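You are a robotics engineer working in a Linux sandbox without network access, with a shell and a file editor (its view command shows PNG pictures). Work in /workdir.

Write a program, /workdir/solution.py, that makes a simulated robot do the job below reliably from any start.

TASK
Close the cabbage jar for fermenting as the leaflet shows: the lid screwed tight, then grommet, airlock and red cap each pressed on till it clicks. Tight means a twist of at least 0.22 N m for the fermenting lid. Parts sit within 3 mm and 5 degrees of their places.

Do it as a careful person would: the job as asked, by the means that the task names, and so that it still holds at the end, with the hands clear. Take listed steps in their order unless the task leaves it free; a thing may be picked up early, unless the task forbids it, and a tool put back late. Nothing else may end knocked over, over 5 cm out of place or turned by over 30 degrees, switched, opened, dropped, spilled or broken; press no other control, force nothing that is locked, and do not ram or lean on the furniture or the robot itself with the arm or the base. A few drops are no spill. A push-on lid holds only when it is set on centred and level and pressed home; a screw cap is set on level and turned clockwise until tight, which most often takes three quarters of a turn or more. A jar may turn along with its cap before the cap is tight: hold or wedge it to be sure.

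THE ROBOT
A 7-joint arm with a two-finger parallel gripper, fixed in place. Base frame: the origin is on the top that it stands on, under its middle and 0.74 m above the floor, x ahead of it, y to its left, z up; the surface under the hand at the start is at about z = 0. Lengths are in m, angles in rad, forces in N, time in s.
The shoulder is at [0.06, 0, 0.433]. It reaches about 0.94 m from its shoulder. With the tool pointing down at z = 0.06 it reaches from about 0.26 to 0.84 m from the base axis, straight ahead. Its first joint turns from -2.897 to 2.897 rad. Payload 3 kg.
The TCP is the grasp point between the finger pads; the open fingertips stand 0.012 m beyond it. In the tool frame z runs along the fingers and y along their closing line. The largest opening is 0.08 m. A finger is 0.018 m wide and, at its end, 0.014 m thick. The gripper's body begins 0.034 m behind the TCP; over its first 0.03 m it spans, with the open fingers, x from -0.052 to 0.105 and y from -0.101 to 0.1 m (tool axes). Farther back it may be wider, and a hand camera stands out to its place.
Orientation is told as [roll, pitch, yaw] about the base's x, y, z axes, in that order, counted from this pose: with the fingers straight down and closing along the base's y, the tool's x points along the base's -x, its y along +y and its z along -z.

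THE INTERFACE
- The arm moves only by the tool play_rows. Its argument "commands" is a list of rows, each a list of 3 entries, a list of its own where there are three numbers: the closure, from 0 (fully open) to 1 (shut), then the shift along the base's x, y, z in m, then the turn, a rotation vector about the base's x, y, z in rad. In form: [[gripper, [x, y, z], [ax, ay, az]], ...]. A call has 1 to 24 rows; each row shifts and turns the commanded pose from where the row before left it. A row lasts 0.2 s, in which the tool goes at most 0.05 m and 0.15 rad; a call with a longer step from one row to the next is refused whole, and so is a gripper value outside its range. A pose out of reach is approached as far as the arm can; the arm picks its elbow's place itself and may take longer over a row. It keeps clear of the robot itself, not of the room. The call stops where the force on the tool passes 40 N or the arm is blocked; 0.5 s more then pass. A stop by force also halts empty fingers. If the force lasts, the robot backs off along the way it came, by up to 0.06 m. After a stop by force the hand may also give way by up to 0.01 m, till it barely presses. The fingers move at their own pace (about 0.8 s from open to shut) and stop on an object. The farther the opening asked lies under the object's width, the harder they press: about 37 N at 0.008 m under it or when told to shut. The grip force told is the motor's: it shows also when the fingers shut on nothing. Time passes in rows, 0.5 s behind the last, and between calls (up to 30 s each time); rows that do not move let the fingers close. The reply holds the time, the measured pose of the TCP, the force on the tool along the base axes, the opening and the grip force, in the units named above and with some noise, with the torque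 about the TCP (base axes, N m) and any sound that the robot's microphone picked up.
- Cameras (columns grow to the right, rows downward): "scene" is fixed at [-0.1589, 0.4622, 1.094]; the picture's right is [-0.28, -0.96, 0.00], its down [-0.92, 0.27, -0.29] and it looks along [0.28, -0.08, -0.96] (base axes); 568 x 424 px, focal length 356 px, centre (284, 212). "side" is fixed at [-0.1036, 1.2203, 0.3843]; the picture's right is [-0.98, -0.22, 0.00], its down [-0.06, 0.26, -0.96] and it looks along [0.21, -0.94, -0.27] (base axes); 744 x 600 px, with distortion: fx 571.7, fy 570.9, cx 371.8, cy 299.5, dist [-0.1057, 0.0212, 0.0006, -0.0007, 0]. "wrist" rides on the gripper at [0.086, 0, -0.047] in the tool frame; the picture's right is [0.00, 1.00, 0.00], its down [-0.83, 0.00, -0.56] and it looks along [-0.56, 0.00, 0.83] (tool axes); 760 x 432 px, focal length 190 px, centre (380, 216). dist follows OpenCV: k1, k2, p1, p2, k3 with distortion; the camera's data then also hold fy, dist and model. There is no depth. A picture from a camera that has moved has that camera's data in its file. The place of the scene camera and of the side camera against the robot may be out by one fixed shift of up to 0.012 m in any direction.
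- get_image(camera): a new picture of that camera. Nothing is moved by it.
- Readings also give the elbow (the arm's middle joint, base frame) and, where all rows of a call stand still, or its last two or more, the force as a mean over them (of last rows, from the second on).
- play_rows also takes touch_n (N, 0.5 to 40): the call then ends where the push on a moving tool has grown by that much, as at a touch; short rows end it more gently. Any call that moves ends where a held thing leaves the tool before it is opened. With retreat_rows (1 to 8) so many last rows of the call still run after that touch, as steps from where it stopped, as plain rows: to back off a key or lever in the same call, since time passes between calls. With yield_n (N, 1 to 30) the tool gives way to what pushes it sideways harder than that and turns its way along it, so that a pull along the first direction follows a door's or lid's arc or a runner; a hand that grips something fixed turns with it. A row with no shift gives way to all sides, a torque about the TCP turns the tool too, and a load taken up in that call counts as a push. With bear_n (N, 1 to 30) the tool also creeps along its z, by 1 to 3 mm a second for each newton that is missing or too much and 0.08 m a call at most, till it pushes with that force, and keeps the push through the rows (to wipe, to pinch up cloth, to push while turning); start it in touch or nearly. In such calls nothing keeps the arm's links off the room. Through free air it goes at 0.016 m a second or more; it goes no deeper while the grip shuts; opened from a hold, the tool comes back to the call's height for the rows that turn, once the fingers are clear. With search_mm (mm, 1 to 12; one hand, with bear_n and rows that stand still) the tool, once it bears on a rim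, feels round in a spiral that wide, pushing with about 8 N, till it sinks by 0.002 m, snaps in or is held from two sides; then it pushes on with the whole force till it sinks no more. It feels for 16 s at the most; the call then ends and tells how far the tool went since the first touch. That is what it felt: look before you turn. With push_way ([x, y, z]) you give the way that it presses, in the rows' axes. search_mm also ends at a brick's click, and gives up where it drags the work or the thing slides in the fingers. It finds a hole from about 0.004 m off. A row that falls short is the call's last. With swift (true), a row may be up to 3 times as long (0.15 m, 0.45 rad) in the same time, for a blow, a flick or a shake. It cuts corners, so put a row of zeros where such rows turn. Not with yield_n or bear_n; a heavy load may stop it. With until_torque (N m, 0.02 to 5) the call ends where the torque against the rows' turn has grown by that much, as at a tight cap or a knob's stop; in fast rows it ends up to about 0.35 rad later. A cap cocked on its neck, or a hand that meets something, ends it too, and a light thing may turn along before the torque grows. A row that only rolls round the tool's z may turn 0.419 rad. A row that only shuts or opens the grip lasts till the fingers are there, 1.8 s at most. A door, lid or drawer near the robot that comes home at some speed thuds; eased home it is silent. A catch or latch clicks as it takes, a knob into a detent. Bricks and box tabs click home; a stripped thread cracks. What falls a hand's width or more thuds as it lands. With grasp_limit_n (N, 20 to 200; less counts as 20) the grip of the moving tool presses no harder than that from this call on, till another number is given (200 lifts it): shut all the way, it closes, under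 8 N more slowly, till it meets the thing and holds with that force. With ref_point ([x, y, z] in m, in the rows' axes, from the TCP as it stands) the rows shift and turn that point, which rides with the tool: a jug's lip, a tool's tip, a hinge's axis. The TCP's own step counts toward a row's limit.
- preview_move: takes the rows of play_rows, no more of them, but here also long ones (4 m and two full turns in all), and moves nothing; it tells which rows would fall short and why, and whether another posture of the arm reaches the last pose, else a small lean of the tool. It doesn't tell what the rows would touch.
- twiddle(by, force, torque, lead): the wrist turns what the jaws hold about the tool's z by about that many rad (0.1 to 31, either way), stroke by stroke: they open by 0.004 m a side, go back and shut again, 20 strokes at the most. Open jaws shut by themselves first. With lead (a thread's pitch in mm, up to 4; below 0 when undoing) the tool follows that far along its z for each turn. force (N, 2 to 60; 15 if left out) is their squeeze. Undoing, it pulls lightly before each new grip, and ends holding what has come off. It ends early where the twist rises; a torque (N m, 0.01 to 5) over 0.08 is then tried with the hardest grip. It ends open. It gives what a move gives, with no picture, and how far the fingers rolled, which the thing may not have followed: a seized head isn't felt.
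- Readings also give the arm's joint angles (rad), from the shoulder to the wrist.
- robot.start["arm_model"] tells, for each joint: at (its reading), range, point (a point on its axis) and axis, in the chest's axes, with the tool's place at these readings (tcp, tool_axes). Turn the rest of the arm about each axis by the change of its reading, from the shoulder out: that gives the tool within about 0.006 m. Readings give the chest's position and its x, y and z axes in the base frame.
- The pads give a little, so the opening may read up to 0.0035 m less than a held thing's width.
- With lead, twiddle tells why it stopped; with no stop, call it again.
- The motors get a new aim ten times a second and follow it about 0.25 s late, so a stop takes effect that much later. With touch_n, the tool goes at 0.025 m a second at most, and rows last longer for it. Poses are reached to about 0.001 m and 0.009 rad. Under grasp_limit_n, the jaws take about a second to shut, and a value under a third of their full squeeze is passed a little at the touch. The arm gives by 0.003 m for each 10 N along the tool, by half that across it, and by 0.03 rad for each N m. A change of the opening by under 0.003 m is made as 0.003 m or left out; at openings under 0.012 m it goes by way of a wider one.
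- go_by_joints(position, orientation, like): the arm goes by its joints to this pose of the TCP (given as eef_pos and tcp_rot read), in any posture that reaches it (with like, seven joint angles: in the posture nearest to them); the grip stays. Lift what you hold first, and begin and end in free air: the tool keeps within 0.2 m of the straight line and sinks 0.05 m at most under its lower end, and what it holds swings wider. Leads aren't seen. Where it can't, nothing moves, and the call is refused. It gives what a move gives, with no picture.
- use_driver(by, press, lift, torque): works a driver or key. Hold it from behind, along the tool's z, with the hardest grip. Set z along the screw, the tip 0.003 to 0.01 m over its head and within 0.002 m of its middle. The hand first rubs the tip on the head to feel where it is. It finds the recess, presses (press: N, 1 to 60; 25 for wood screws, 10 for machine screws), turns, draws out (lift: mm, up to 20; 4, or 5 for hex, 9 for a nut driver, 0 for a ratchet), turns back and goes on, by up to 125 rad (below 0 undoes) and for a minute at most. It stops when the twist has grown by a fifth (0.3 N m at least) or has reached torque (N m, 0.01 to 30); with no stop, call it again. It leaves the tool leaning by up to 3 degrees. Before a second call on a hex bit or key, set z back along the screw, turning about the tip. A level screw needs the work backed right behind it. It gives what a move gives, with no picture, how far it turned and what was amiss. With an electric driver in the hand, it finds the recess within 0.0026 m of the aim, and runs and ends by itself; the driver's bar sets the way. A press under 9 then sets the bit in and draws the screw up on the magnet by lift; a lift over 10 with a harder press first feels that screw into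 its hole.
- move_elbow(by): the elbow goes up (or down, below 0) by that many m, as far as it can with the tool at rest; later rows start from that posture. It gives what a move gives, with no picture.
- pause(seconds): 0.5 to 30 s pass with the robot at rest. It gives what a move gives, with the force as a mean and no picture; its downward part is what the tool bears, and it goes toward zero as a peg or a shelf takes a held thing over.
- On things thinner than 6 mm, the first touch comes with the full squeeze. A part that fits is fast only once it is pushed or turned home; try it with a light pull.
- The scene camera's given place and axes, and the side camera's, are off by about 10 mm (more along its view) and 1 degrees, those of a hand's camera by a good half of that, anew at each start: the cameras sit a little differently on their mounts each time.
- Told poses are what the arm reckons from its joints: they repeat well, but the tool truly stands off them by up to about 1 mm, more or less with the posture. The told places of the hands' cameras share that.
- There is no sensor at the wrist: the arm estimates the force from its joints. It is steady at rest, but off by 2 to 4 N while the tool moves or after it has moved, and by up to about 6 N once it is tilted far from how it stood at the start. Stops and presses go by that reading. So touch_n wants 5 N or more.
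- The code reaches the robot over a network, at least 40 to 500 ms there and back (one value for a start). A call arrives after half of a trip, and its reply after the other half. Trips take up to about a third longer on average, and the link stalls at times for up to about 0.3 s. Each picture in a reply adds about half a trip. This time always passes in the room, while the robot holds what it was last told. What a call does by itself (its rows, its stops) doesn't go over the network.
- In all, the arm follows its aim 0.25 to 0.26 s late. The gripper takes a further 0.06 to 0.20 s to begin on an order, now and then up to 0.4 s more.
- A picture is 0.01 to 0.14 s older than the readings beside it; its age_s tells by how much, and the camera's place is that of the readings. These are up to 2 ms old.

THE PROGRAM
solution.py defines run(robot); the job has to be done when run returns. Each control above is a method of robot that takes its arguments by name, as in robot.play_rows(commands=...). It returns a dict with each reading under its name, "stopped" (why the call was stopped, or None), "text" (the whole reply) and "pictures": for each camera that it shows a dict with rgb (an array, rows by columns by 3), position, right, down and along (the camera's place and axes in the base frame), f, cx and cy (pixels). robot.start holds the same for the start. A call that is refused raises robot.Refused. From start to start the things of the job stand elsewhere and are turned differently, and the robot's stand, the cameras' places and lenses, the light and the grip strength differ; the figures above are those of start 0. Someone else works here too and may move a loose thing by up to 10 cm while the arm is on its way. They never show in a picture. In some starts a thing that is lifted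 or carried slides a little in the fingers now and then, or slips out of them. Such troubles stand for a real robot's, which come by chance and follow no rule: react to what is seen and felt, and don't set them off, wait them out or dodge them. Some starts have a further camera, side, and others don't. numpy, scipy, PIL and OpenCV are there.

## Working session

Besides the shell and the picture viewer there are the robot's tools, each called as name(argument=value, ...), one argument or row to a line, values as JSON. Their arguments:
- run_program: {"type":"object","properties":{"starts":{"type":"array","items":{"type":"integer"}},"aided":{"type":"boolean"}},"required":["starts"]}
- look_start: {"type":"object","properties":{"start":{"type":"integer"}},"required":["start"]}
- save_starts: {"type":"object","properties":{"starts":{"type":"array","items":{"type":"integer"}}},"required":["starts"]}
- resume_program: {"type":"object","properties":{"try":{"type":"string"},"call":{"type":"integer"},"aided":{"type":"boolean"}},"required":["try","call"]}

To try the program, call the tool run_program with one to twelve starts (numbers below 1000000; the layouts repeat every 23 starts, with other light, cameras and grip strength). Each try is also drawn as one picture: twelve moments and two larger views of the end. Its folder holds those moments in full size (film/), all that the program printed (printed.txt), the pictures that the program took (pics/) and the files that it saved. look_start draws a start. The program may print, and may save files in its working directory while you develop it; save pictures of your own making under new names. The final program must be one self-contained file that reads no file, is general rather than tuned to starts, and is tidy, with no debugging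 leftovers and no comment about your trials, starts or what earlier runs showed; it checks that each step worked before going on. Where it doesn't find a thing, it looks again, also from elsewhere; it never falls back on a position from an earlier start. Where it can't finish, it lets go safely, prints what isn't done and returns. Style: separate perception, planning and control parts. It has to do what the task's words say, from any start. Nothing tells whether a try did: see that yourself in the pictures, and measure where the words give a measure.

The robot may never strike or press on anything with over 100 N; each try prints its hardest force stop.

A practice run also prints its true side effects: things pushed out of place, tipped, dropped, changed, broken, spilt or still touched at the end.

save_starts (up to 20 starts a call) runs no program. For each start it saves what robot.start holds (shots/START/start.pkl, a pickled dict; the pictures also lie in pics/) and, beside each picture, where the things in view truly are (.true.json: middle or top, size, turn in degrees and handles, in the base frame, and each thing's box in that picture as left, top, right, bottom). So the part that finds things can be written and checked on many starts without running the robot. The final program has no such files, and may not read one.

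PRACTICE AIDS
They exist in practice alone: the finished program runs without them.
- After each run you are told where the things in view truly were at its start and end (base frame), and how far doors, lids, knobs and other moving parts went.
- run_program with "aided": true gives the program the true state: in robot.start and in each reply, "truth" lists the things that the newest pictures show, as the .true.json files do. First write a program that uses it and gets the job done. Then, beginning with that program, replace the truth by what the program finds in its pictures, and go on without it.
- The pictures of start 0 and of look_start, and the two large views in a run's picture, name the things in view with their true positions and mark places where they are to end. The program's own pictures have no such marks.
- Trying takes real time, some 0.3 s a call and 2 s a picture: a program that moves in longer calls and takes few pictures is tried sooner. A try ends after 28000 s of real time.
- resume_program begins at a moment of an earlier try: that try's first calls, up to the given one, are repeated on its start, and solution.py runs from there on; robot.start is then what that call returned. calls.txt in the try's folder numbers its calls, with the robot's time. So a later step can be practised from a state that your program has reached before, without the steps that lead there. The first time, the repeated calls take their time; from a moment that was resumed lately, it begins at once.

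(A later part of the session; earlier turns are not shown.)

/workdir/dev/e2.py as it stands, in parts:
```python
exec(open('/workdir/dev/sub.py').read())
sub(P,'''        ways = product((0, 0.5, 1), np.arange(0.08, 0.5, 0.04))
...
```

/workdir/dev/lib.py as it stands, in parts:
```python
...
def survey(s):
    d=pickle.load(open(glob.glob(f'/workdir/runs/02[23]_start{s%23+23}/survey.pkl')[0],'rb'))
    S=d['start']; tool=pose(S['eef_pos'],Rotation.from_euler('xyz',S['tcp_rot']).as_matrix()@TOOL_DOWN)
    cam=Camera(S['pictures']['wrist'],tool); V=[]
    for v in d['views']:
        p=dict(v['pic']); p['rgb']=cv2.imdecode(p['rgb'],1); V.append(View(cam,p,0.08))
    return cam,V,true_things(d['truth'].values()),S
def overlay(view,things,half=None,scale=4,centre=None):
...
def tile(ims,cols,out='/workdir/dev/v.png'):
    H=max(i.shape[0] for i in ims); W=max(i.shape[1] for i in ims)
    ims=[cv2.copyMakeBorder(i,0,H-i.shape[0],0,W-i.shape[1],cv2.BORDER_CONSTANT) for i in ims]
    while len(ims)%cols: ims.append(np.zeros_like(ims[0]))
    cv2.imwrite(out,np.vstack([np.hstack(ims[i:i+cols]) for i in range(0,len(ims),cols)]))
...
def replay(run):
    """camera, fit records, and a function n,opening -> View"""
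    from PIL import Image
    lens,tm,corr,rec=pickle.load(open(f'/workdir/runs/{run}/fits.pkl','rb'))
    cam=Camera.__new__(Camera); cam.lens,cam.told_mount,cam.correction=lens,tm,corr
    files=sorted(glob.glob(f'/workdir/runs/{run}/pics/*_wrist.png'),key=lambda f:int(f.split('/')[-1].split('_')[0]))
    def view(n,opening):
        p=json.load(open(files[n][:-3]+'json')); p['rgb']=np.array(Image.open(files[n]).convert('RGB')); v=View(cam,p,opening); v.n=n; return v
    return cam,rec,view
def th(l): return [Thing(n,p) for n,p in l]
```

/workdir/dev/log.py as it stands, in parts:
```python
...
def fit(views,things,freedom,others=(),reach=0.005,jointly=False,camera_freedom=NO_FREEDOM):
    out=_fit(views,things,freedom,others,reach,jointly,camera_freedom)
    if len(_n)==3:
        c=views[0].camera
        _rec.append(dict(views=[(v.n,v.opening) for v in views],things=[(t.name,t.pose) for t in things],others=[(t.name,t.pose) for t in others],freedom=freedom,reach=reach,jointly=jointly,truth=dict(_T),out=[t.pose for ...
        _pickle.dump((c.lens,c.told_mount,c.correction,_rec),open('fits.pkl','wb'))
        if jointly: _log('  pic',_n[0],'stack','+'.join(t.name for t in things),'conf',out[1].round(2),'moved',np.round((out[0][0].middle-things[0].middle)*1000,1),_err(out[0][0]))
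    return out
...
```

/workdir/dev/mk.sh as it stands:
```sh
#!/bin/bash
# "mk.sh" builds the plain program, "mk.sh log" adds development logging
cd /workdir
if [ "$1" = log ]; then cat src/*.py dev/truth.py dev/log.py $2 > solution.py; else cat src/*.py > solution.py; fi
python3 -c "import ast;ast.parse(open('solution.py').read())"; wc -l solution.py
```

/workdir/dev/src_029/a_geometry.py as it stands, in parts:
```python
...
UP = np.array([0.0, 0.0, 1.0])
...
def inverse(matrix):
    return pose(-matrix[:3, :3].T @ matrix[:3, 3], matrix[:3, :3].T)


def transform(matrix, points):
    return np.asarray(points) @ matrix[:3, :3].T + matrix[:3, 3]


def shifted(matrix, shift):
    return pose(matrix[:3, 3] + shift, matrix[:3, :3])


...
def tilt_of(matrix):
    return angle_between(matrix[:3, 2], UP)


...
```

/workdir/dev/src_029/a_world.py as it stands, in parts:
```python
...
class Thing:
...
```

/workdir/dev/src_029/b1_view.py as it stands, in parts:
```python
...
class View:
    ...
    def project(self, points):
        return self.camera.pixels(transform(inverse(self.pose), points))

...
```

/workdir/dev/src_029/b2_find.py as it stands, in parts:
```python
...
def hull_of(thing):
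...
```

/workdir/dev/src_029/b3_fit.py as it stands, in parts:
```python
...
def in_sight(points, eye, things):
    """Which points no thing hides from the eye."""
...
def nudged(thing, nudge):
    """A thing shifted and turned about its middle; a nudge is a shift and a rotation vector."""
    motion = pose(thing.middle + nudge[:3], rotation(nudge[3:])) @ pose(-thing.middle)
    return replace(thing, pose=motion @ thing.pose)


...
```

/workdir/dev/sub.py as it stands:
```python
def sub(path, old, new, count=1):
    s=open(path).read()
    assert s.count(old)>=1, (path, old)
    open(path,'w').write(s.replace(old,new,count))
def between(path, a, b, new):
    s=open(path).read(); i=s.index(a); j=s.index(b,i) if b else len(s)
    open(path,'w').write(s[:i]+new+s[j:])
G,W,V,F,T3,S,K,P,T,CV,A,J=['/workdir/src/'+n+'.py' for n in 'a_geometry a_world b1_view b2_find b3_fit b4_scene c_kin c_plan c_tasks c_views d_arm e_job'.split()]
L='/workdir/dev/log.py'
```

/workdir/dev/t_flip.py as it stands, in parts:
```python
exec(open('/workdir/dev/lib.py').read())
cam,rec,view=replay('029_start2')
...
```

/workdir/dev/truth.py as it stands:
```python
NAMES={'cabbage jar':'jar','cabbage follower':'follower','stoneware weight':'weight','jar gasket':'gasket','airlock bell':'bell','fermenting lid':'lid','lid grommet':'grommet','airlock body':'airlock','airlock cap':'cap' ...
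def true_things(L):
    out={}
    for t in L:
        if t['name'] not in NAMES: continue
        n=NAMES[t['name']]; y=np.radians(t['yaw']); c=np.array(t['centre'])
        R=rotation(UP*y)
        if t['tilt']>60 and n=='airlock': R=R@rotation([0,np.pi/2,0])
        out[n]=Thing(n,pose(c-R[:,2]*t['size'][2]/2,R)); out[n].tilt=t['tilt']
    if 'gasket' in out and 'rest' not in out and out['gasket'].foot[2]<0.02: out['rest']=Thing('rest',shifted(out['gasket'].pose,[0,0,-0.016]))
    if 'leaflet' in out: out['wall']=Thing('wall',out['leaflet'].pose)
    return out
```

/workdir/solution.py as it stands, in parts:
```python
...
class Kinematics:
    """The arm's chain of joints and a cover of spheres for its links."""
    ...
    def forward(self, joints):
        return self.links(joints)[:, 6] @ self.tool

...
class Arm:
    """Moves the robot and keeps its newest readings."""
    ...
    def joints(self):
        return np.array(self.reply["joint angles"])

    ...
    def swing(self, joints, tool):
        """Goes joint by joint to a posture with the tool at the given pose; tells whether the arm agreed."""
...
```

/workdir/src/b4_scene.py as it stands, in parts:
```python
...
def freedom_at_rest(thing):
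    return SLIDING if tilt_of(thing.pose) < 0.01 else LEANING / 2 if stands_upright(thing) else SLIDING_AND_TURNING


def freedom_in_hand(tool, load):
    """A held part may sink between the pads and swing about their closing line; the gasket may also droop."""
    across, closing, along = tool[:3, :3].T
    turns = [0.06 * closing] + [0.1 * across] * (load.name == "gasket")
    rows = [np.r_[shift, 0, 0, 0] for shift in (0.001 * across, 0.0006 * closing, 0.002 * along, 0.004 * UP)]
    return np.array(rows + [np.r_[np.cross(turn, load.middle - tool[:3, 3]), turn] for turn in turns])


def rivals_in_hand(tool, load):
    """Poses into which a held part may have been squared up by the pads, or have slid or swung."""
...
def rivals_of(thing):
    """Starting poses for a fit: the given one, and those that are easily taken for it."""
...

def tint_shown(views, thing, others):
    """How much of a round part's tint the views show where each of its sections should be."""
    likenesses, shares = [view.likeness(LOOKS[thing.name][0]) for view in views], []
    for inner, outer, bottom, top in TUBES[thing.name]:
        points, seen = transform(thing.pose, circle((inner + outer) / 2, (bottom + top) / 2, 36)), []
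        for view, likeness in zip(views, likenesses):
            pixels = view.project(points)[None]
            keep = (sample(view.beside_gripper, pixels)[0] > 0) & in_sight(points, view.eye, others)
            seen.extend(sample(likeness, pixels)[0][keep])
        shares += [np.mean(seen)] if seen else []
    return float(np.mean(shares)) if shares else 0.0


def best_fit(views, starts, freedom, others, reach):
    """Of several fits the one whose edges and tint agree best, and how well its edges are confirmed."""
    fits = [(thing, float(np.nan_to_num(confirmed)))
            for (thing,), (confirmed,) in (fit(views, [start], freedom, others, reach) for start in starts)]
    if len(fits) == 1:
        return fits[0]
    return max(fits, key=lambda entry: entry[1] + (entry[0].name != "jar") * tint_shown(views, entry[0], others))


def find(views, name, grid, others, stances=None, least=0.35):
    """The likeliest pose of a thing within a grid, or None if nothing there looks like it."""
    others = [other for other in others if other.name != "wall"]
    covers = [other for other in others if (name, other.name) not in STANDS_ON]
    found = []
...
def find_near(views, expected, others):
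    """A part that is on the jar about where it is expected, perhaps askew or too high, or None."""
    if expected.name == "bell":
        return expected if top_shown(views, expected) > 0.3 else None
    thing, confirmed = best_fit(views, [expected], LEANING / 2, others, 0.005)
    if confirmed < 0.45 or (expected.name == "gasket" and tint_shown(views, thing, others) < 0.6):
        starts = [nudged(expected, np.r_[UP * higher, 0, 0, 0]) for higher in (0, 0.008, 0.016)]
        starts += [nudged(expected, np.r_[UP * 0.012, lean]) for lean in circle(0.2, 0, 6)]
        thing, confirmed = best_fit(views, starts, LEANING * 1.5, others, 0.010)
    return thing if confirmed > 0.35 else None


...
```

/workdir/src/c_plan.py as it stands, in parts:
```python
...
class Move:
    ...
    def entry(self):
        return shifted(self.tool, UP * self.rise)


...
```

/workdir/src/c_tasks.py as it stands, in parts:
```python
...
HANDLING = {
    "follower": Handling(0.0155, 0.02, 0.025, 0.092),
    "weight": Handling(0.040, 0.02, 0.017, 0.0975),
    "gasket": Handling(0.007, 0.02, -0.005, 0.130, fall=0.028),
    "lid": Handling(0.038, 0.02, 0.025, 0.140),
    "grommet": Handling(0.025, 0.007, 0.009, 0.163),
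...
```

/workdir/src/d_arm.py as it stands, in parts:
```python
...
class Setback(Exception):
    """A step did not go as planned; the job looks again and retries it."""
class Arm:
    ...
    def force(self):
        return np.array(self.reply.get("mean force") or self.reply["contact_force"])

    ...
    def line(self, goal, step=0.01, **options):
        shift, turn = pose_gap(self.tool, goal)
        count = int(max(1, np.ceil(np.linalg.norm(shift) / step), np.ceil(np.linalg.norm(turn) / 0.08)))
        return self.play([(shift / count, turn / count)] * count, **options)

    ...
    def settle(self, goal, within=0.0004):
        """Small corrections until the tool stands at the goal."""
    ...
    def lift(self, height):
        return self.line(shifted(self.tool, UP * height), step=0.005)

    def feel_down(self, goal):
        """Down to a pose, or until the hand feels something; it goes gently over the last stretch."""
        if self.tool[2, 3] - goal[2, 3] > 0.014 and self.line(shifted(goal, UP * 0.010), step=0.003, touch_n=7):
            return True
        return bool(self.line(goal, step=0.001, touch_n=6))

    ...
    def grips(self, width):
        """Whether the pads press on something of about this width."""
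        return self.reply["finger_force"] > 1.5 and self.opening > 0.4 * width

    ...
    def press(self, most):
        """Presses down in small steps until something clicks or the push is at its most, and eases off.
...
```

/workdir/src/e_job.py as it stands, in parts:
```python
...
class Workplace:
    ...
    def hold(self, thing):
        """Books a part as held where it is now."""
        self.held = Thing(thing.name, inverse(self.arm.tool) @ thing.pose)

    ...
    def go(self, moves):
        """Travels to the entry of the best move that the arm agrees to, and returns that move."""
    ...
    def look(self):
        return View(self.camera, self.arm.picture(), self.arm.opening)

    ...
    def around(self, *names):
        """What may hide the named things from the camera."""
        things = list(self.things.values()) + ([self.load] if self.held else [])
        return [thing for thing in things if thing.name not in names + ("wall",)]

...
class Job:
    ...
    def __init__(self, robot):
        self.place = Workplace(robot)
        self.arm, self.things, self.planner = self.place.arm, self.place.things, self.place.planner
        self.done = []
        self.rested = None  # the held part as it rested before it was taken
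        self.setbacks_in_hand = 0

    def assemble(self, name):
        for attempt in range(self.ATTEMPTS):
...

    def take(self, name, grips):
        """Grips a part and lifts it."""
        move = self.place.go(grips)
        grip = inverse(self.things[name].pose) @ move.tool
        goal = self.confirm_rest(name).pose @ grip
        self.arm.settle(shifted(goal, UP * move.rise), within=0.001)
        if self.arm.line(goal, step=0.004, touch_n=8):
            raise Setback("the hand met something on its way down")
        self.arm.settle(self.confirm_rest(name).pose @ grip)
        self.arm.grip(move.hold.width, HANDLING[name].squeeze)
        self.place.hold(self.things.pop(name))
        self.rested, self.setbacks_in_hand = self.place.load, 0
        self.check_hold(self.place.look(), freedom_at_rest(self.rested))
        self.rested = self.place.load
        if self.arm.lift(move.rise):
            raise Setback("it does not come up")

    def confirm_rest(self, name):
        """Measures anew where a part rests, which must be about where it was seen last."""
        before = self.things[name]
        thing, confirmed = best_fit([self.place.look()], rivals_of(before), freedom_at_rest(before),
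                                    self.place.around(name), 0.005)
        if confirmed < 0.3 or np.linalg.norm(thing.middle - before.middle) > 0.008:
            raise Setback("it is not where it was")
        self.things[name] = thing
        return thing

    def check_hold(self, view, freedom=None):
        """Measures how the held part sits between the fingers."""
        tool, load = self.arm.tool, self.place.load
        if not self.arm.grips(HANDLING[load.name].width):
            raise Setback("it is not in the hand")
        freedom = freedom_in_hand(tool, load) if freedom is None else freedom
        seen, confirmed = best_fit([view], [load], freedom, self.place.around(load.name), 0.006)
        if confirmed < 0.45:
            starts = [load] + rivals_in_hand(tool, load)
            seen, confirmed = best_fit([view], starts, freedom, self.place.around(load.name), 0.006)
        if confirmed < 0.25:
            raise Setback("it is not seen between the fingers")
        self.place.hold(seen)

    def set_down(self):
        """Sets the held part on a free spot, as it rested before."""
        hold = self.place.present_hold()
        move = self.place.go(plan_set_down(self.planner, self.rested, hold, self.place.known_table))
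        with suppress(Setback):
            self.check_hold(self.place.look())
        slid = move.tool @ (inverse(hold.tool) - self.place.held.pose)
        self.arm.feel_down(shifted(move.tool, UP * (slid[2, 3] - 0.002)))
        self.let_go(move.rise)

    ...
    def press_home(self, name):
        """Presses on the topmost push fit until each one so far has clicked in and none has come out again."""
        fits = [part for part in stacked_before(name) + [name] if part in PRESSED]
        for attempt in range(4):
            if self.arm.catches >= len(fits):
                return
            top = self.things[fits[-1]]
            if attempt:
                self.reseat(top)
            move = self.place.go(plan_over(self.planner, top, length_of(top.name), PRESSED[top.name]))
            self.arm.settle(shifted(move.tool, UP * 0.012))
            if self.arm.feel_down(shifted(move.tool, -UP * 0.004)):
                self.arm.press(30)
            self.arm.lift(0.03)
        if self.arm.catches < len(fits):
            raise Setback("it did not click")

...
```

```bash
cd /workdir; cat > dev/ov.py <<'EOF'
# ov.py RUN NAME pic pic ... : overlay of the last fit of NAME in those pictures
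exec(open('/workdir/dev/lib.py').read())
cam,rec,view=replay(sys.argv[1]); name=sys.argv[2]; ims=[]
import os
half=int(os.environ.get('HALF',60)); sc=int(os.environ.get('SC',4))
for n in map(int,sys.argv[3:]):
    rs=[r for r in rec if r['things'][0][0]==name and n in [v[0] for v in r['views']]]
    r=max(rs,key=lambda r:np.nan_to_num(r['conf'][0])); v=view(*[v for v in r['views'] if v[0]==n][0])
    ims.append(overlay(v,[Thing(name,r['out'][0])],half,sc))
tile(ims,3)
EOF
python3 dev/ov.py 046_start13 cap 74 75 76
```

```text
(no output)
```

View /workdir/dev/v.png

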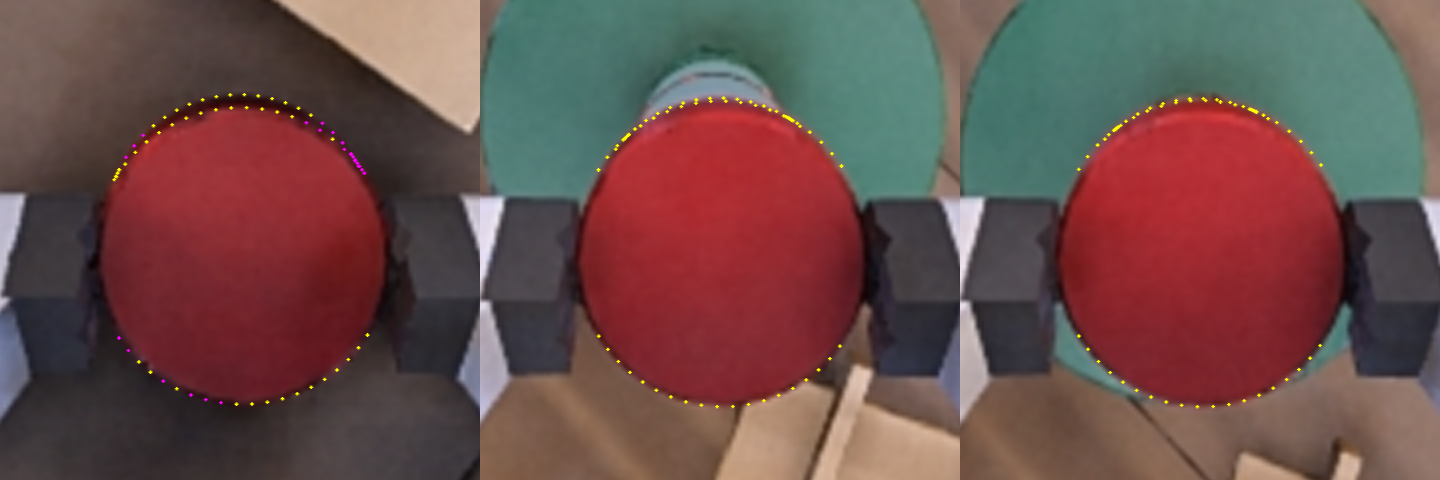

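```bash
cd /workdir; HALF=60 SC=4 python3 dev/ov.py 046_start11 grommet 47 48 58 59 60 64
```

```text
(no output)
```

View /workdir/dev/v.png

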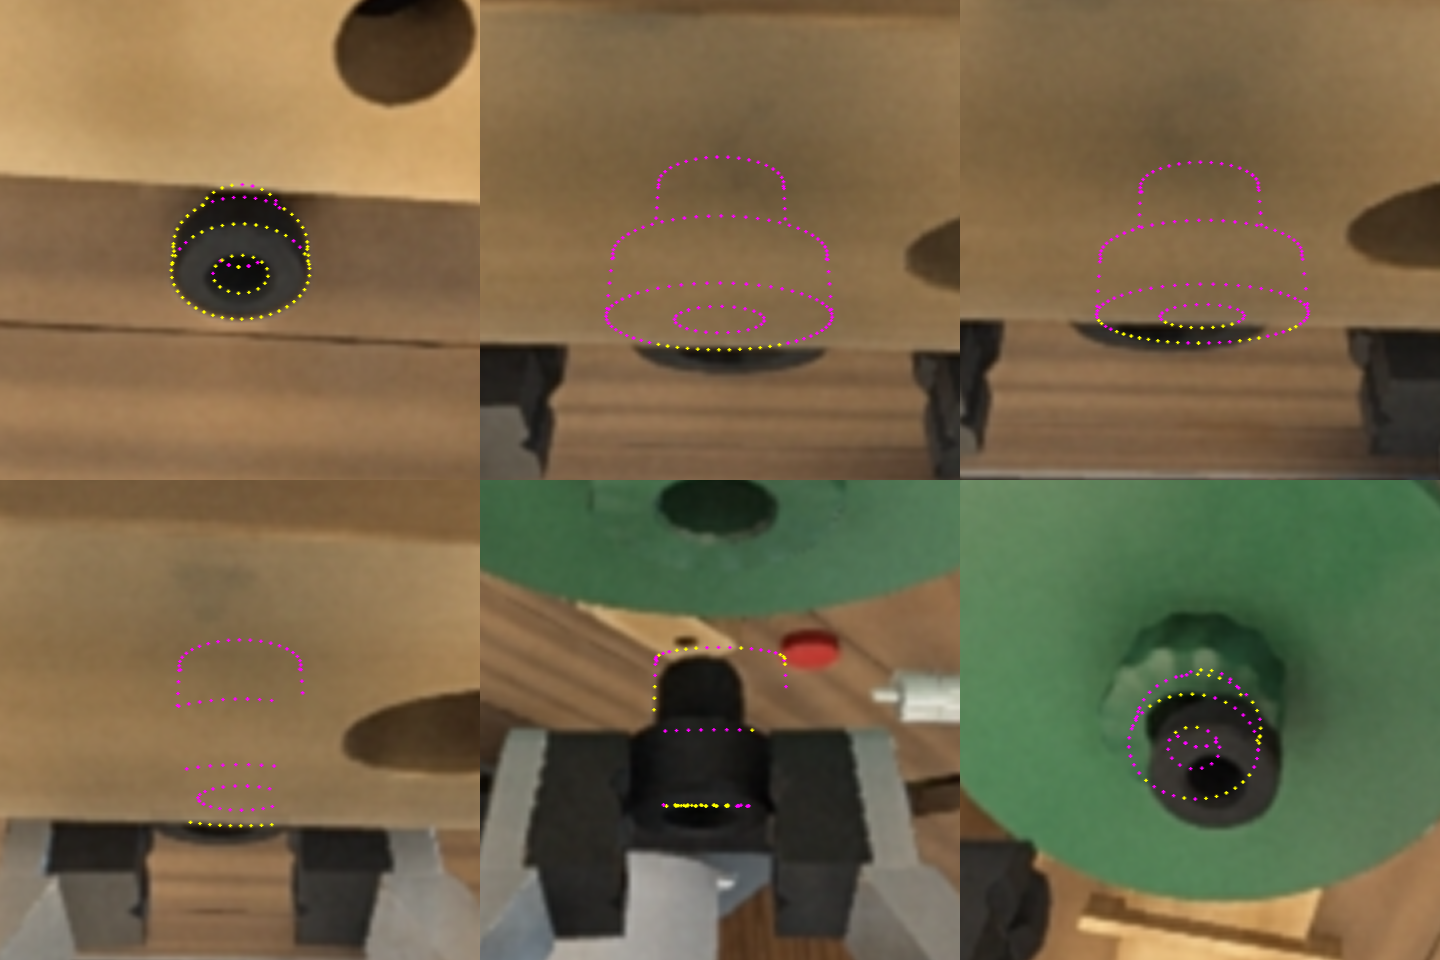

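```bash
cd /workdir; cat > dev/ev.py <<'EOF'
# ev.py RUNGLOB : refit the recorded fits (first start of each picture) and show errors
exec(open('/workdir/dev/lib.py').read())
import collections,os
def records(pattern):
    for d in sorted(glob.glob('/workdir/runs/'+pattern+'/fits.pkl')):
        run=d.split('/')[-2]; cam,rec,view=replay(run); seen=set()
        for r in rec:
            key=(tuple(r['views']),r['things'][0][0])
            u=r['truth'].get(r['things'][0][0])
            if key in seen or not u or len(r['views'])>2: continue
            seen.add(key); t=th(r['things'])
            if np.linalg.norm(t[0].middle-u['centre'])>0.006: continue
            yield run,r,[view(*v) for v in r['views']],t,u
def evaluate(pattern,variants):
    out=collections.defaultdict(list)
    for run,r,V,t,u in records(pattern):
        kind='stack' if r['jointly'] else 'hand' if len(r['freedom'])>=5 and len(V)==1 else 'jar' if len(V)==2 else 'rest'
        for k,f in variants.items():
            g,c=f(V,t,r)
            e=(g[0].middle-u['centre'])*1000
            out[kind,t[0].name,k].append((np.hypot(*e[:2]),abs(e[2]),abs(np.degrees(tilt_of(g[0].pose))-u['tilt']),np.nan_to_num(c[0])))
    for key in sorted(out):
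        a=np.array(out[key]); print('%-6s %-9s %-5s n%3d'%(*key,len(a)),'xy %.1f/%.1f z %.1f/%.1f tilt %.1f/%.1f conf %.2f/%.2f'%(a[:,0].mean(),a[:,0].max(),a[:,1].mean(),a[:,1].max(),a[:,2].mean(),a[:,2].max(),a[:,3].mean(),a[:,3].min()))
EOF
cat > dev/ev1.py <<'EOF'
exec(open('/workdir/dev/ev.py').read())
_me=match_edges
def uniq(view,thing,others,reach):
    m=_me(view,thing,others,reach)
    if m is None: return m
    px=view.project(transform(thing.pose,m.points)); found=m.offsets-(px*m.normals).sum(1)
    gap=(px+found[:,None]*m.normals)[:,None]-px
    across=np.abs((gap*m.normals).sum(-1)); along=np.abs((gap*(m.normals[:,::-1]*(1,-1))).sum(-1))
    taken=((along<2.5)&(across<np.abs(found)[:,None]-0.7)&(np.abs(m.normals@m.normals.T)>0.9)).any(1)
    m.weights=m.weights*~taken
    return m
def mk(f):
    def g(V,t,r):
        globals()['match_edges']=f
        return fit(V,t,r['freedom'],th(r['others']),r['reach'],r['jointly'])
    return g
evaluate(sys.argv[1],{'old':mk(_me),'uniq':mk(uniq)})
EOF
ls runs/*/fits.pkl | wc -l; time python3 dev/ev1.py '0[24][69]_start*'
```

```text
15
hand   airlock   old   n  7 xy 0.7/1.1 z 1.0/1.8 tilt 0.8/1.4 conf 0.71/0.43
hand   airlock   uniq  n  7 xy 0.7/1.1 z 1.0/1.8 tilt 0.8/1.4 conf 0.71/0.43
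hand   bell      old   n  7 xy 1.5/2.0 z 1.1/1.9 tilt 2.6/4.1 conf 0.82/0.69
hand   bell      uniq  n  7 xy 1.5/2.0 z 1.1/1.9 tilt 2.6/4.1 conf 0.82/0.70
hand   cap       old   n  7 xy 0.6/1.0 z 0.5/1.0 tilt 3.3/7.0 conf 0.86/0.75
hand   cap       uniq  n  7 xy 0.6/1.0 z 0.5/1.1 tilt 2.9/6.3 conf 0.84/0.75
hand   follower  old   n  6 xy 0.8/1.1 z 0.7/0.9 tilt 0.1/0.2 conf 0.59/0.50
hand   follower  uniq  n  6 xy 0.8/1.1 z 0.7/0.9 tilt 0.1/0.2 conf 0.58/0.50
hand   gasket    old   n  6 xy 1.1/2.4 z 0.5/0.8 tilt 0.4/0.5 conf 0.67/0.62
hand   gasket    uniq  n  6 xy 1.1/2.4 z 0.5/0.8 tilt 0.4/0.5 conf 0.67/0.62
hand   grommet   old   n 10 xy 1.0/1.7 z 1.4/3.2 tilt 7.3/18.8 conf 0.52/0.29
hand   grommet   uniq  n 10 xy 1.1/1.8 z 1.2/3.3 tilt 7.0/19.0 conf 0.51/0.29
hand   lid       old   n  6 xy 0.7/1.2 z 0.4/0.6 tilt 0.4/0.5 conf 0.56/0.48
hand   lid       uniq  n  6 xy 0.7/1.2 z 0.4/0.6 tilt 0.4/0.6 conf 0.56/0.47
hand   weight    old   n  8 xy 1.0/1.8 z 0.7/1.2 tilt 0.5/2.3 conf 0.61/0.27
hand   weight    uniq  n  8 xy 1.0/1.8 z 0.7/1.2 tilt 0.5/2.3 conf 0.61/0.27
jar    airlock   old   n 12 xy 0.6/1.1 z 0.5/1.2 tilt 0.4/1.5 conf 0.77/0.68
jar    airlock   uniq  n 12 xy 0.6/1.1 z 0.5/1.2 tilt 0.4/1.5 conf 0.77/0.68
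jar    cap       old   n 12 xy 0.8/1.7 z 0.9/1.9 tilt 1.6/3.4 conf 0.85/0.77
jar    cap       uniq  n 12 xy 0.8/1.7 z 0.9/1.9 tilt 1.6/3.4 conf 0.84/0.77
jar    follower  old   n 15 xy 0.8/1.4 z 0.8/1.4 tilt 0.2/0.6 conf 0.60/0.49
jar    follower  uniq  n 15 xy 0.8/1.4 z 0.8/1.4 tilt 0.2/0.6 conf 0.60/0.49
jar    gasket    old   n 14 xy 0.8/1.5 z 0.5/1.0 tilt 1.1/2.3 conf 0.76/0.65
jar    gasket    uniq  n 14 xy 0.8/1.5 z 0.5/1.0 tilt 1.1/2.3 conf 0.75/0.66
jar    grommet   old   n 14 xy 0.8/1.8 z 0.6/1.5 tilt 0.8/2.0 conf 0.72/0.61
jar    grommet   uniq  n 14 xy 0.8/1.8 z 0.6/1.5 tilt 0.7/2.0 conf 0.71/0.61
jar    lid       old   n 20 xy 0.8/1.6 z 0.9/2.4 tilt 0.5/1.9 conf 0.58/0.46
jar    lid       uniq  n 20 xy 0.7/1.5 z 0.9/2.7 tilt 0.5/2.0 conf 0.58/0.47
jar    weight    old   n 15 xy 0.8/1.5 z 0.8/1.8 tilt 0.4/0.7 conf 0.66/0.48
jar    weight    uniq  n 15 xy 0.8/1.6 z 0.8/1.8 tilt 0.4/0.8 conf 0.65/0.48
rest   airlock   old   n 12 xy 1.1/1.9 z 0.2/0.2 tilt 0.0/0.0 conf 0.67/0.45
rest   airlock   uniq  n 12 xy 1.1/1.9 z 0.2/0.2 tilt 0.0/0.0 conf 0.67/0.45
rest   bell      old   n  9 xy 0.7/0.9 z 0.5/0.5 tilt 0.0/0.1 conf 0.78/0.71
rest   bell      uniq  n  9 xy 0.7/0.9 z 0.5/0.5 tilt 0.0/0.1 conf 0.77/0.71
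rest   cap       old   n  9 xy 0.6/1.6 z 0.0/0.0 tilt 0.0/0.0 conf 0.72/0.63
rest   cap       uniq  n  9 xy 0.5/0.9 z 0.0/0.0 tilt 0.0/0.0 conf 0.72/0.62
rest   follower  old   n  9 xy 0.9/1.6 z 0.5/0.5 tilt 0.0/0.0 conf 0.63/0.55
rest   follower  uniq  n  9 xy 0.9/1.6 z 0.5/0.5 tilt 0.0/0.0 conf 0.63/0.54
rest   gasket    old   n  9 xy 1.0/3.6 z 0.3/0.9 tilt 0.0/0.0 conf 0.76/0.55
rest   gasket    uniq  n  9 xy 1.0/3.1 z 0.3/0.9 tilt 0.0/0.0 conf 0.74/0.39
rest   grommet   old   n 13 xy 3.3/10.9 z 0.1/0.2 tilt 0.2/1.0 conf 0.62/0.33
rest   grommet   uniq  n 13 xy 1.5/4.4 z 0.1/0.2 tilt 0.2/1.0 conf 0.61/0.33
rest   lid       old   n 12 xy 0.6/1.4 z 0.4/0.4 tilt 0.0/0.1 conf 0.55/0.39
rest   lid       uniq  n 12 xy 0.7/1.4 z 0.4/0.4 tilt 0.0/0.1 conf 0.55/0.40
rest   weight    old   n 15 xy 0.7/1.1 z 0.0/0.1 tilt 0.0/0.1 conf 0.45/0.34
rest   weight    uniq  n 15 xy 0.7/1.1 z 0.0/0.1 tilt 0.0/0.1 conf 0.44/0.34
stack  airlock   old   n102 xy 1.1/5.2 z 0.4/3.2 tilt 0.3/3.4 conf 0.71/0.20
stack  airlock   uniq  n102 xy 1.2/5.2 z 0.4/3.2 tilt 0.3/3.4 conf 0.70/0.19
stack  bell      old   n 47 xy 1.1/3.1 z 0.6/2.6 tilt 1.0/4.7 conf 0.80/0.58
stack  bell      uniq  n 47 xy 1.1/3.1 z 0.6/2.6 tilt 1.0/4.7 conf 0.80/0.58
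stack  cap       old   n 45 xy 0.9/1.7 z 0.4/1.7 tilt 0.3/1.5 conf 0.81/0.63
stack  cap       uniq  n 45 xy 0.9/1.7 z 0.4/1.7 tilt 0.3/1.5 conf 0.81/0.63
stack  follower  old   n 71 xy 0.9/1.7 z 0.7/1.7 tilt 0.2/1.3 conf 0.57/0.37
stack  follower  uniq  n 71 xy 0.9/1.8 z 0.7/1.7 tilt 0.2/1.3 conf 0.57/0.37
stack  gasket    old   n 59 xy 1.1/4.2 z 0.4/3.9 tilt 0.3/3.9 conf 0.69/0.26
stack  gasket    uniq  n 59 xy 1.1/4.1 z 0.5/3.8 tilt 0.3/3.6 conf 0.69/0.27
stack  grommet   old   n 62 xy 1.0/4.0 z 0.4/2.0 tilt 0.3/3.5 conf 0.64/0.36
stack  grommet   uniq  n 62 xy 1.0/2.1 z 0.4/2.1 tilt 0.3/2.0 conf 0.64/0.42
stack  jar       old   n178 xy 0.8/6.4 z 0.0/0.0 tilt 0.0/0.0 conf 0.48/0.00
stack  jar       uniq  n178 xy 0.8/6.4 z 0.0/0.0 tilt 0.0/0.0 conf 0.48/0.00
stack  lid       old   n212 xy 0.8/1.9 z 0.4/1.5 tilt 0.1/0.5 conf 0.56/0.00
stack  lid       uniq  n212 xy 0.8/1.9 z 0.4/1.5 tilt 0.1/0.5 conf 0.55/0.00
stack  weight    old   n 82 xy 0.9/1.8 z 0.2/2.0 tilt 0.3/2.2 conf 0.54/0.34
stack  weight    uniq  n 82 xy 0.9/1.8 z 0.2/2.0 tilt 0.3/2.3 conf 0.54/0.35
real	4m34.153s
user	4m28.134s
sys	0m1.368s
```

```bash
cd /workdir; cat > dev/probe_hop.py <<'EOF'
def run(robot):
    arm=Arm(robot); k=Kinematics(robot.start); s=1
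    for d in (0.02,0.05,0.1,0.2,0.3,0.5,0.7,1.0):
        for j in (0,6):
            q=arm.joints.copy(); q[j]+=s*d; t=arm.reply['clock']; ok=arm.swing(q,k.forward(q)[0]); print(j,d,ok,round(arm.reply['clock']-t,2),np.round(arm.joints-q,2))
        s=-s
    print(arm.reply['text'])
EOF
cat src/*.py dev/truth.py dev/probe_hop.py > solution.py
```

```text
(no output)
```

run_program(
  starts=[0],
  aided=true,
)

```text
start 0: the program ran to its end; ended at 21 s after 16 calls; force stops 0; side effects: none; picture: runs/047_start0/film.png
truly, at the start (base frame, m): cabbage jar middle [0.301, 0.401, 0.075], turned 179.0 degrees; cabbage follower middle [0.205, 0.611, 0.023], turned 84.0 degrees; stoneware weight middle [-0.009, 0.607, 0.014], turned -89.0 degrees; jar gasket middle [0.4, 0.6, 0.018], turned -111.0 degrees; airlock bell middle [0.295, -0.019, 0.018], turned 96.0 degrees; fermenting lid middle [0.376, 0.231, 0.019], turned -98.0 degrees; lid grommet middle [0.155, 0.397, 0.009], turned -143.0 degrees; airlock body middle [0.192, -0.027, 0.018], turned 5.0 degrees; airlock cap middle [0.155, 0.293, 0.006], turned -43.0 degrees; sauerkraut leaflet middle [0.585, 0.156, 0.133], turned -87.0 degrees; airlock block middle [0.21, 0.14, 0.012], turned -90.0 degrees
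truly, at the end (base frame, m): cabbage jar middle [0.301, 0.401, 0.075], turned 179.0 degrees; cabbage follower middle [0.205, 0.611, 0.023], turned 84.0 degrees; stoneware weight middle [-0.009, 0.607, 0.014], turned -89.0 degrees; jar gasket middle [0.4, 0.6, 0.018], turned -111.0 degrees; airlock bell middle [0.295, -0.019, 0.018], turned 96.0 degrees; fermenting lid middle [0.376, 0.231, 0.019], turned -98.0 degrees; lid grommet middle [0.155, 0.397, 0.009], turned -143.0 degrees; airlock body middle [0.192, -0.027, 0.018], turned 5.0 degrees; airlock cap middle [0.155, 0.293, 0.006], turned -43.0 degrees; sauerkraut leaflet middle [0.585, 0.156, 0.133], turned -87.0 degrees
0 0.02 True 0.8 [-0.01  0.    0.01  0.    0.    0.    0.  ]
6 0.02 True 0.9 [-0.  0.  0.  0.  0.  0. -0.]
0 0.05 True 0.8 [ 0.02  0.   -0.02  0.   -0.    0.    0.  ]
6 0.05 True 0.9 [ 0.01 -0.   -0.    0.   -0.   -0.    0.01]
0 0.1 True 0.9 [-0.05  0.    0.05  0.    0.01  0.   -0.01]
6 0.1 True 0.9 [-0.01  0.    0.01  0.    0.01  0.   -0.  ]
0 0.2 True 1.1 [ 0.01  0.   -0.   -0.    0.    0.   -0.01]
6 0.2 True 1.1 [ 0.02  0.   -0.02  0.   -0.01  0.    0.01]
0 0.3 True 1.3 [-0.03  0.    0.03 -0.    0.    0.    0.  ]
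6 0.3 True 1.2 [-0.03  0.    0.03  0.    0.02  0.   -0.01]
0 0.5 True 1.6 [ 0.01 -0.   -0.01  0.   -0.   -0.    0.  ]
6 0.5 True 1.5 [ 0.05  0.   -0.05 -0.   -0.02  0.    0.01]
0 0.7 True 1.9 [-0.02 -0.    0.02  0.    0.01 -0.   -0.01]
6 0.7 True 1.7 [-0.03  0.    0.03 -0.    0.   -0.   -0.  ]
0 1.0 True 2.4 [ 0.02  0.   -0.02 -0.   -0.01  0.    0.  ]
6 1.0 True 2.2 [ 0.04  0.   -0.04 -0.   -0.01  0.    0.01]
clock: 21.2
eef_pos: [0.472, -0.1427, 0.3404]
tcp_rot: [0.002, 0.002, 0.013]
contact_force: [-0.4, -0.1, -0.9]
wrist_torque: [0.05, 0.01, -0.08]
gripper_width: 0.08
finger_force: 0.0
joint angles: [-0.368, -0.202, 0.035, 2.553, 0.012, 0.792, -0.354]
elbow: [0.0769, -0.004, 0.759]
chest position: [0.0002, 0.0002, 0.433]
chest axes: [[1.0, 0.0, 0.0], [0.0, 1.0, 0.0], [0.0, 0.0, 1.0]]
```

```bash
cd /workdir; python3 - <<'EOF'
exec(open('/workdir/dev/sub.py').read())
sub(S,'''    """A held part may sink between the pads and swing about their closing line; the gasket may also droop."""
    across, closing, along = tool[:3, :3].T
    turns = [0.06 * closing] + [0.1 * across] * (load.name == "gasket")
''','''    """A held part may sink between the pads and swing about their closing line; the gasket may also droop.

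    The outlines of cap and bell tell too little of a small swing to measure it.
    """
    across, closing, along = tool[:3, :3].T
    turns = [0.06 * closing] * (load.name not in ("cap", "bell")) + [0.1 * across] * (load.name == "gasket")
''')
sub(S,'''def tint_shown(''','''def is_hidden(view, thing, others):
    """Whether other things hide too much of a thing to measure it."""
    return in_sight(hull_of(thing), view.eye, others).mean() < 0.5


def tint_shown(''')
between(J,'    def take(self','    def set_down','''    def take(self, name, grips):
        """Grips a part and lifts it."""
        move = self.place.go(grips)
        grip = inverse(self.things[name].pose) @ move.tool
        goal = self.confirm_rest(name).pose @ grip
        self.arm.settle(shifted(goal, UP * move.rise), within=0.001)
        if self.arm.line(goal, step=0.004, touch_n=8):
            raise Setback("the hand met something on its way down")
        self.arm.settle(self.confirm_rest(name).pose @ grip)
        self.arm.grip(move.hold.width, HANDLING[name].squeeze)
        self.place.hold(self.things.pop(name))
        self.rested, self.taken, self.setbacks_in_hand = self.place.load, self.place.held, 0
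        self.check_hold(self.place.look(), freedom_at_rest(self.rested) / 3)
        self.rested = self.place.load
        if self.arm.lift(move.rise):
            raise Setback("it does not come up")

    def confirm_rest(self, name):
        """Measures anew where a part rests, which must be about where it was seen last."""
        view, before, others = self.place.look(), self.things[name], self.place.around(name)
        if not is_hidden(view, before, others):
            thing, confirmed = best_fit([view], rivals_of(before), freedom_at_rest(before), others, 0.005)
            if confirmed < 0.3 or np.linalg.norm(thing.middle - before.middle) > 0.008:
                raise Setback("it is not where it was")
            self.things[name] = thing
        return self.things[name]

    def check_hold(self, view, freedom=None):
        """Measures how the held part sits between the fingers."""
        tool, load = self.arm.tool, self.place.load
        others = self.place.around(load.name)
        if not self.arm.grips(HANDLING[load.name].width):
            raise Setback("it is not in the hand")
        if is_hidden(view, load, others):
            return
        freedom = freedom_in_hand(tool, load) if freedom is None else freedom
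        seen, confirmed = best_fit([view], [load], freedom, others, 0.006)
        if confirmed < 0.5:
            starts = [load, Thing(load.name, tool @ self.taken.pose)] + rivals_in_hand(tool, load)
            seen, confirmed = best_fit([view], starts, freedom, others, 0.006)
        if confirmed < 0.25:
            raise Setback("it is not seen between the fingers")
        self.place.hold(seen)

''')
sub(J,'''        self.setbacks_in_hand = 0

    def assemble''','''        self.taken = None   # the held part as it sat in the hand at first
        self.setbacks_in_hand = 0

    def assemble''')
sub(J,'''            if self.arm.feel_down(shifted(move.tool, -UP * 0.004)):
                self.arm.press(30)
''','''            touched = self.arm.feel_down(shifted(move.tool, -UP * 0.004))
            if self.arm.tool[2, 3] > move.tool[2, 3] + 0.006:
                raise Setback("it stands too high")
            if touched and self.arm.catches < len(fits):
                self.arm.press(30)
''')
sub(S,'''    if confirmed < 0.45 or (expected.name == "gasket" and tint_shown(views, thing, others) < 0.6):''','''    if confirmed < 0.55 or (expected.name == "gasket" and tint_shown(views, thing, others) < 0.6):''')
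sub(S,'''    """Of several fits the one whose edges and tint agree best, and how well its edges are confirmed."""
    fits = [(thing, float(np.nan_to_num(confirmed)))
            for (thing,), (confirmed,) in (fit(views, [start], freedom, others, reach) for start in starts)]
    if len(fits) == 1:
        return fits[0]
    return max(fits, key=lambda entry: entry[1] + (entry[0].name != "jar") * tint_shown(views, entry[0], others))
''','''    """Of several fits the one whose edges and tint agree best, and how well its edges are confirmed.

    The first start is the likeliest, so another has to beat it clearly.
    """
    fits = []
    for start in starts:
        (thing,), (confirmed,) = fit(views, [start], freedom, others, reach)
        confirmed = float(np.nan_to_num(confirmed))
        tint = tint_shown(views, thing, others) if len(starts) > 1 and thing.name != "jar" else 0
        fits.append((confirmed + tint + 0.06 * (not fits), thing, confirmed))
    return max(fits, key=lambda entry: entry[0])[1:]
''')
sub(A,'''np.array(self.reply.get("mean force") or self.reply["contact_force"])''','''np.array(self.reply.get("mean force", self.reply["contact_force"]))''')
EOF
grep -n "def find_near" -A14 src/b4_scene.py; grep -rh "mean force" runs/04*/printed.txt | head -3
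```

```text
99:def find_near(views, expected, others):
100-    """A part that is on the jar about where it is expected, perhaps askew or too high, or None."""
101-    if expected.name == "bell":
102-        return expected if top_shown(views, expected) > 0.3 else None
103-    thing, confirmed = best_fit(views, [expected], LEANING / 2, others, 0.005)
104-    if confirmed < 0.55 or (expected.name == "gasket" and tint_shown(views, thing, others) < 0.6):
105-        starts = [nudged(expected, np.r_[UP * higher, 0, 0, 0]) for higher in (0, 0.008, 0.016)]
106-        starts += [nudged(expected, np.r_[UP * 0.012, lean]) for lean in circle(0.2, 0, 6)]
107-        thing, confirmed = best_fit(views, starts, LEANING * 1.5, others, 0.010)
108-    return thing if confirmed > 0.35 else None
109-
110-
111-def calibrate(views):
112-    """Corrects the camera's mount so that all views agree on the plainest parts; tells if they do."""
113-    (jar, _), = locate(views, "jar", [pose()], WHOLE_TABLE, [])
mean force: [0.96, 0.63, -0.22]
```

```bash
cd /workdir; python3 - <<'EOF'
exec(open('/workdir/dev/sub.py').read())
sub(S,'''        starts = [nudged(expected, np.r_[UP * higher, 0, 0, 0]) for higher in (0, 0.008, 0.016)]
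''','''        starts = [thing] + [nudged(expected, np.r_[UP * higher, 0, 0, 0]) for higher in (0.008, 0.016)]
''')
EOF
dev/mk.sh log
```

```text
1870 solution.py
```

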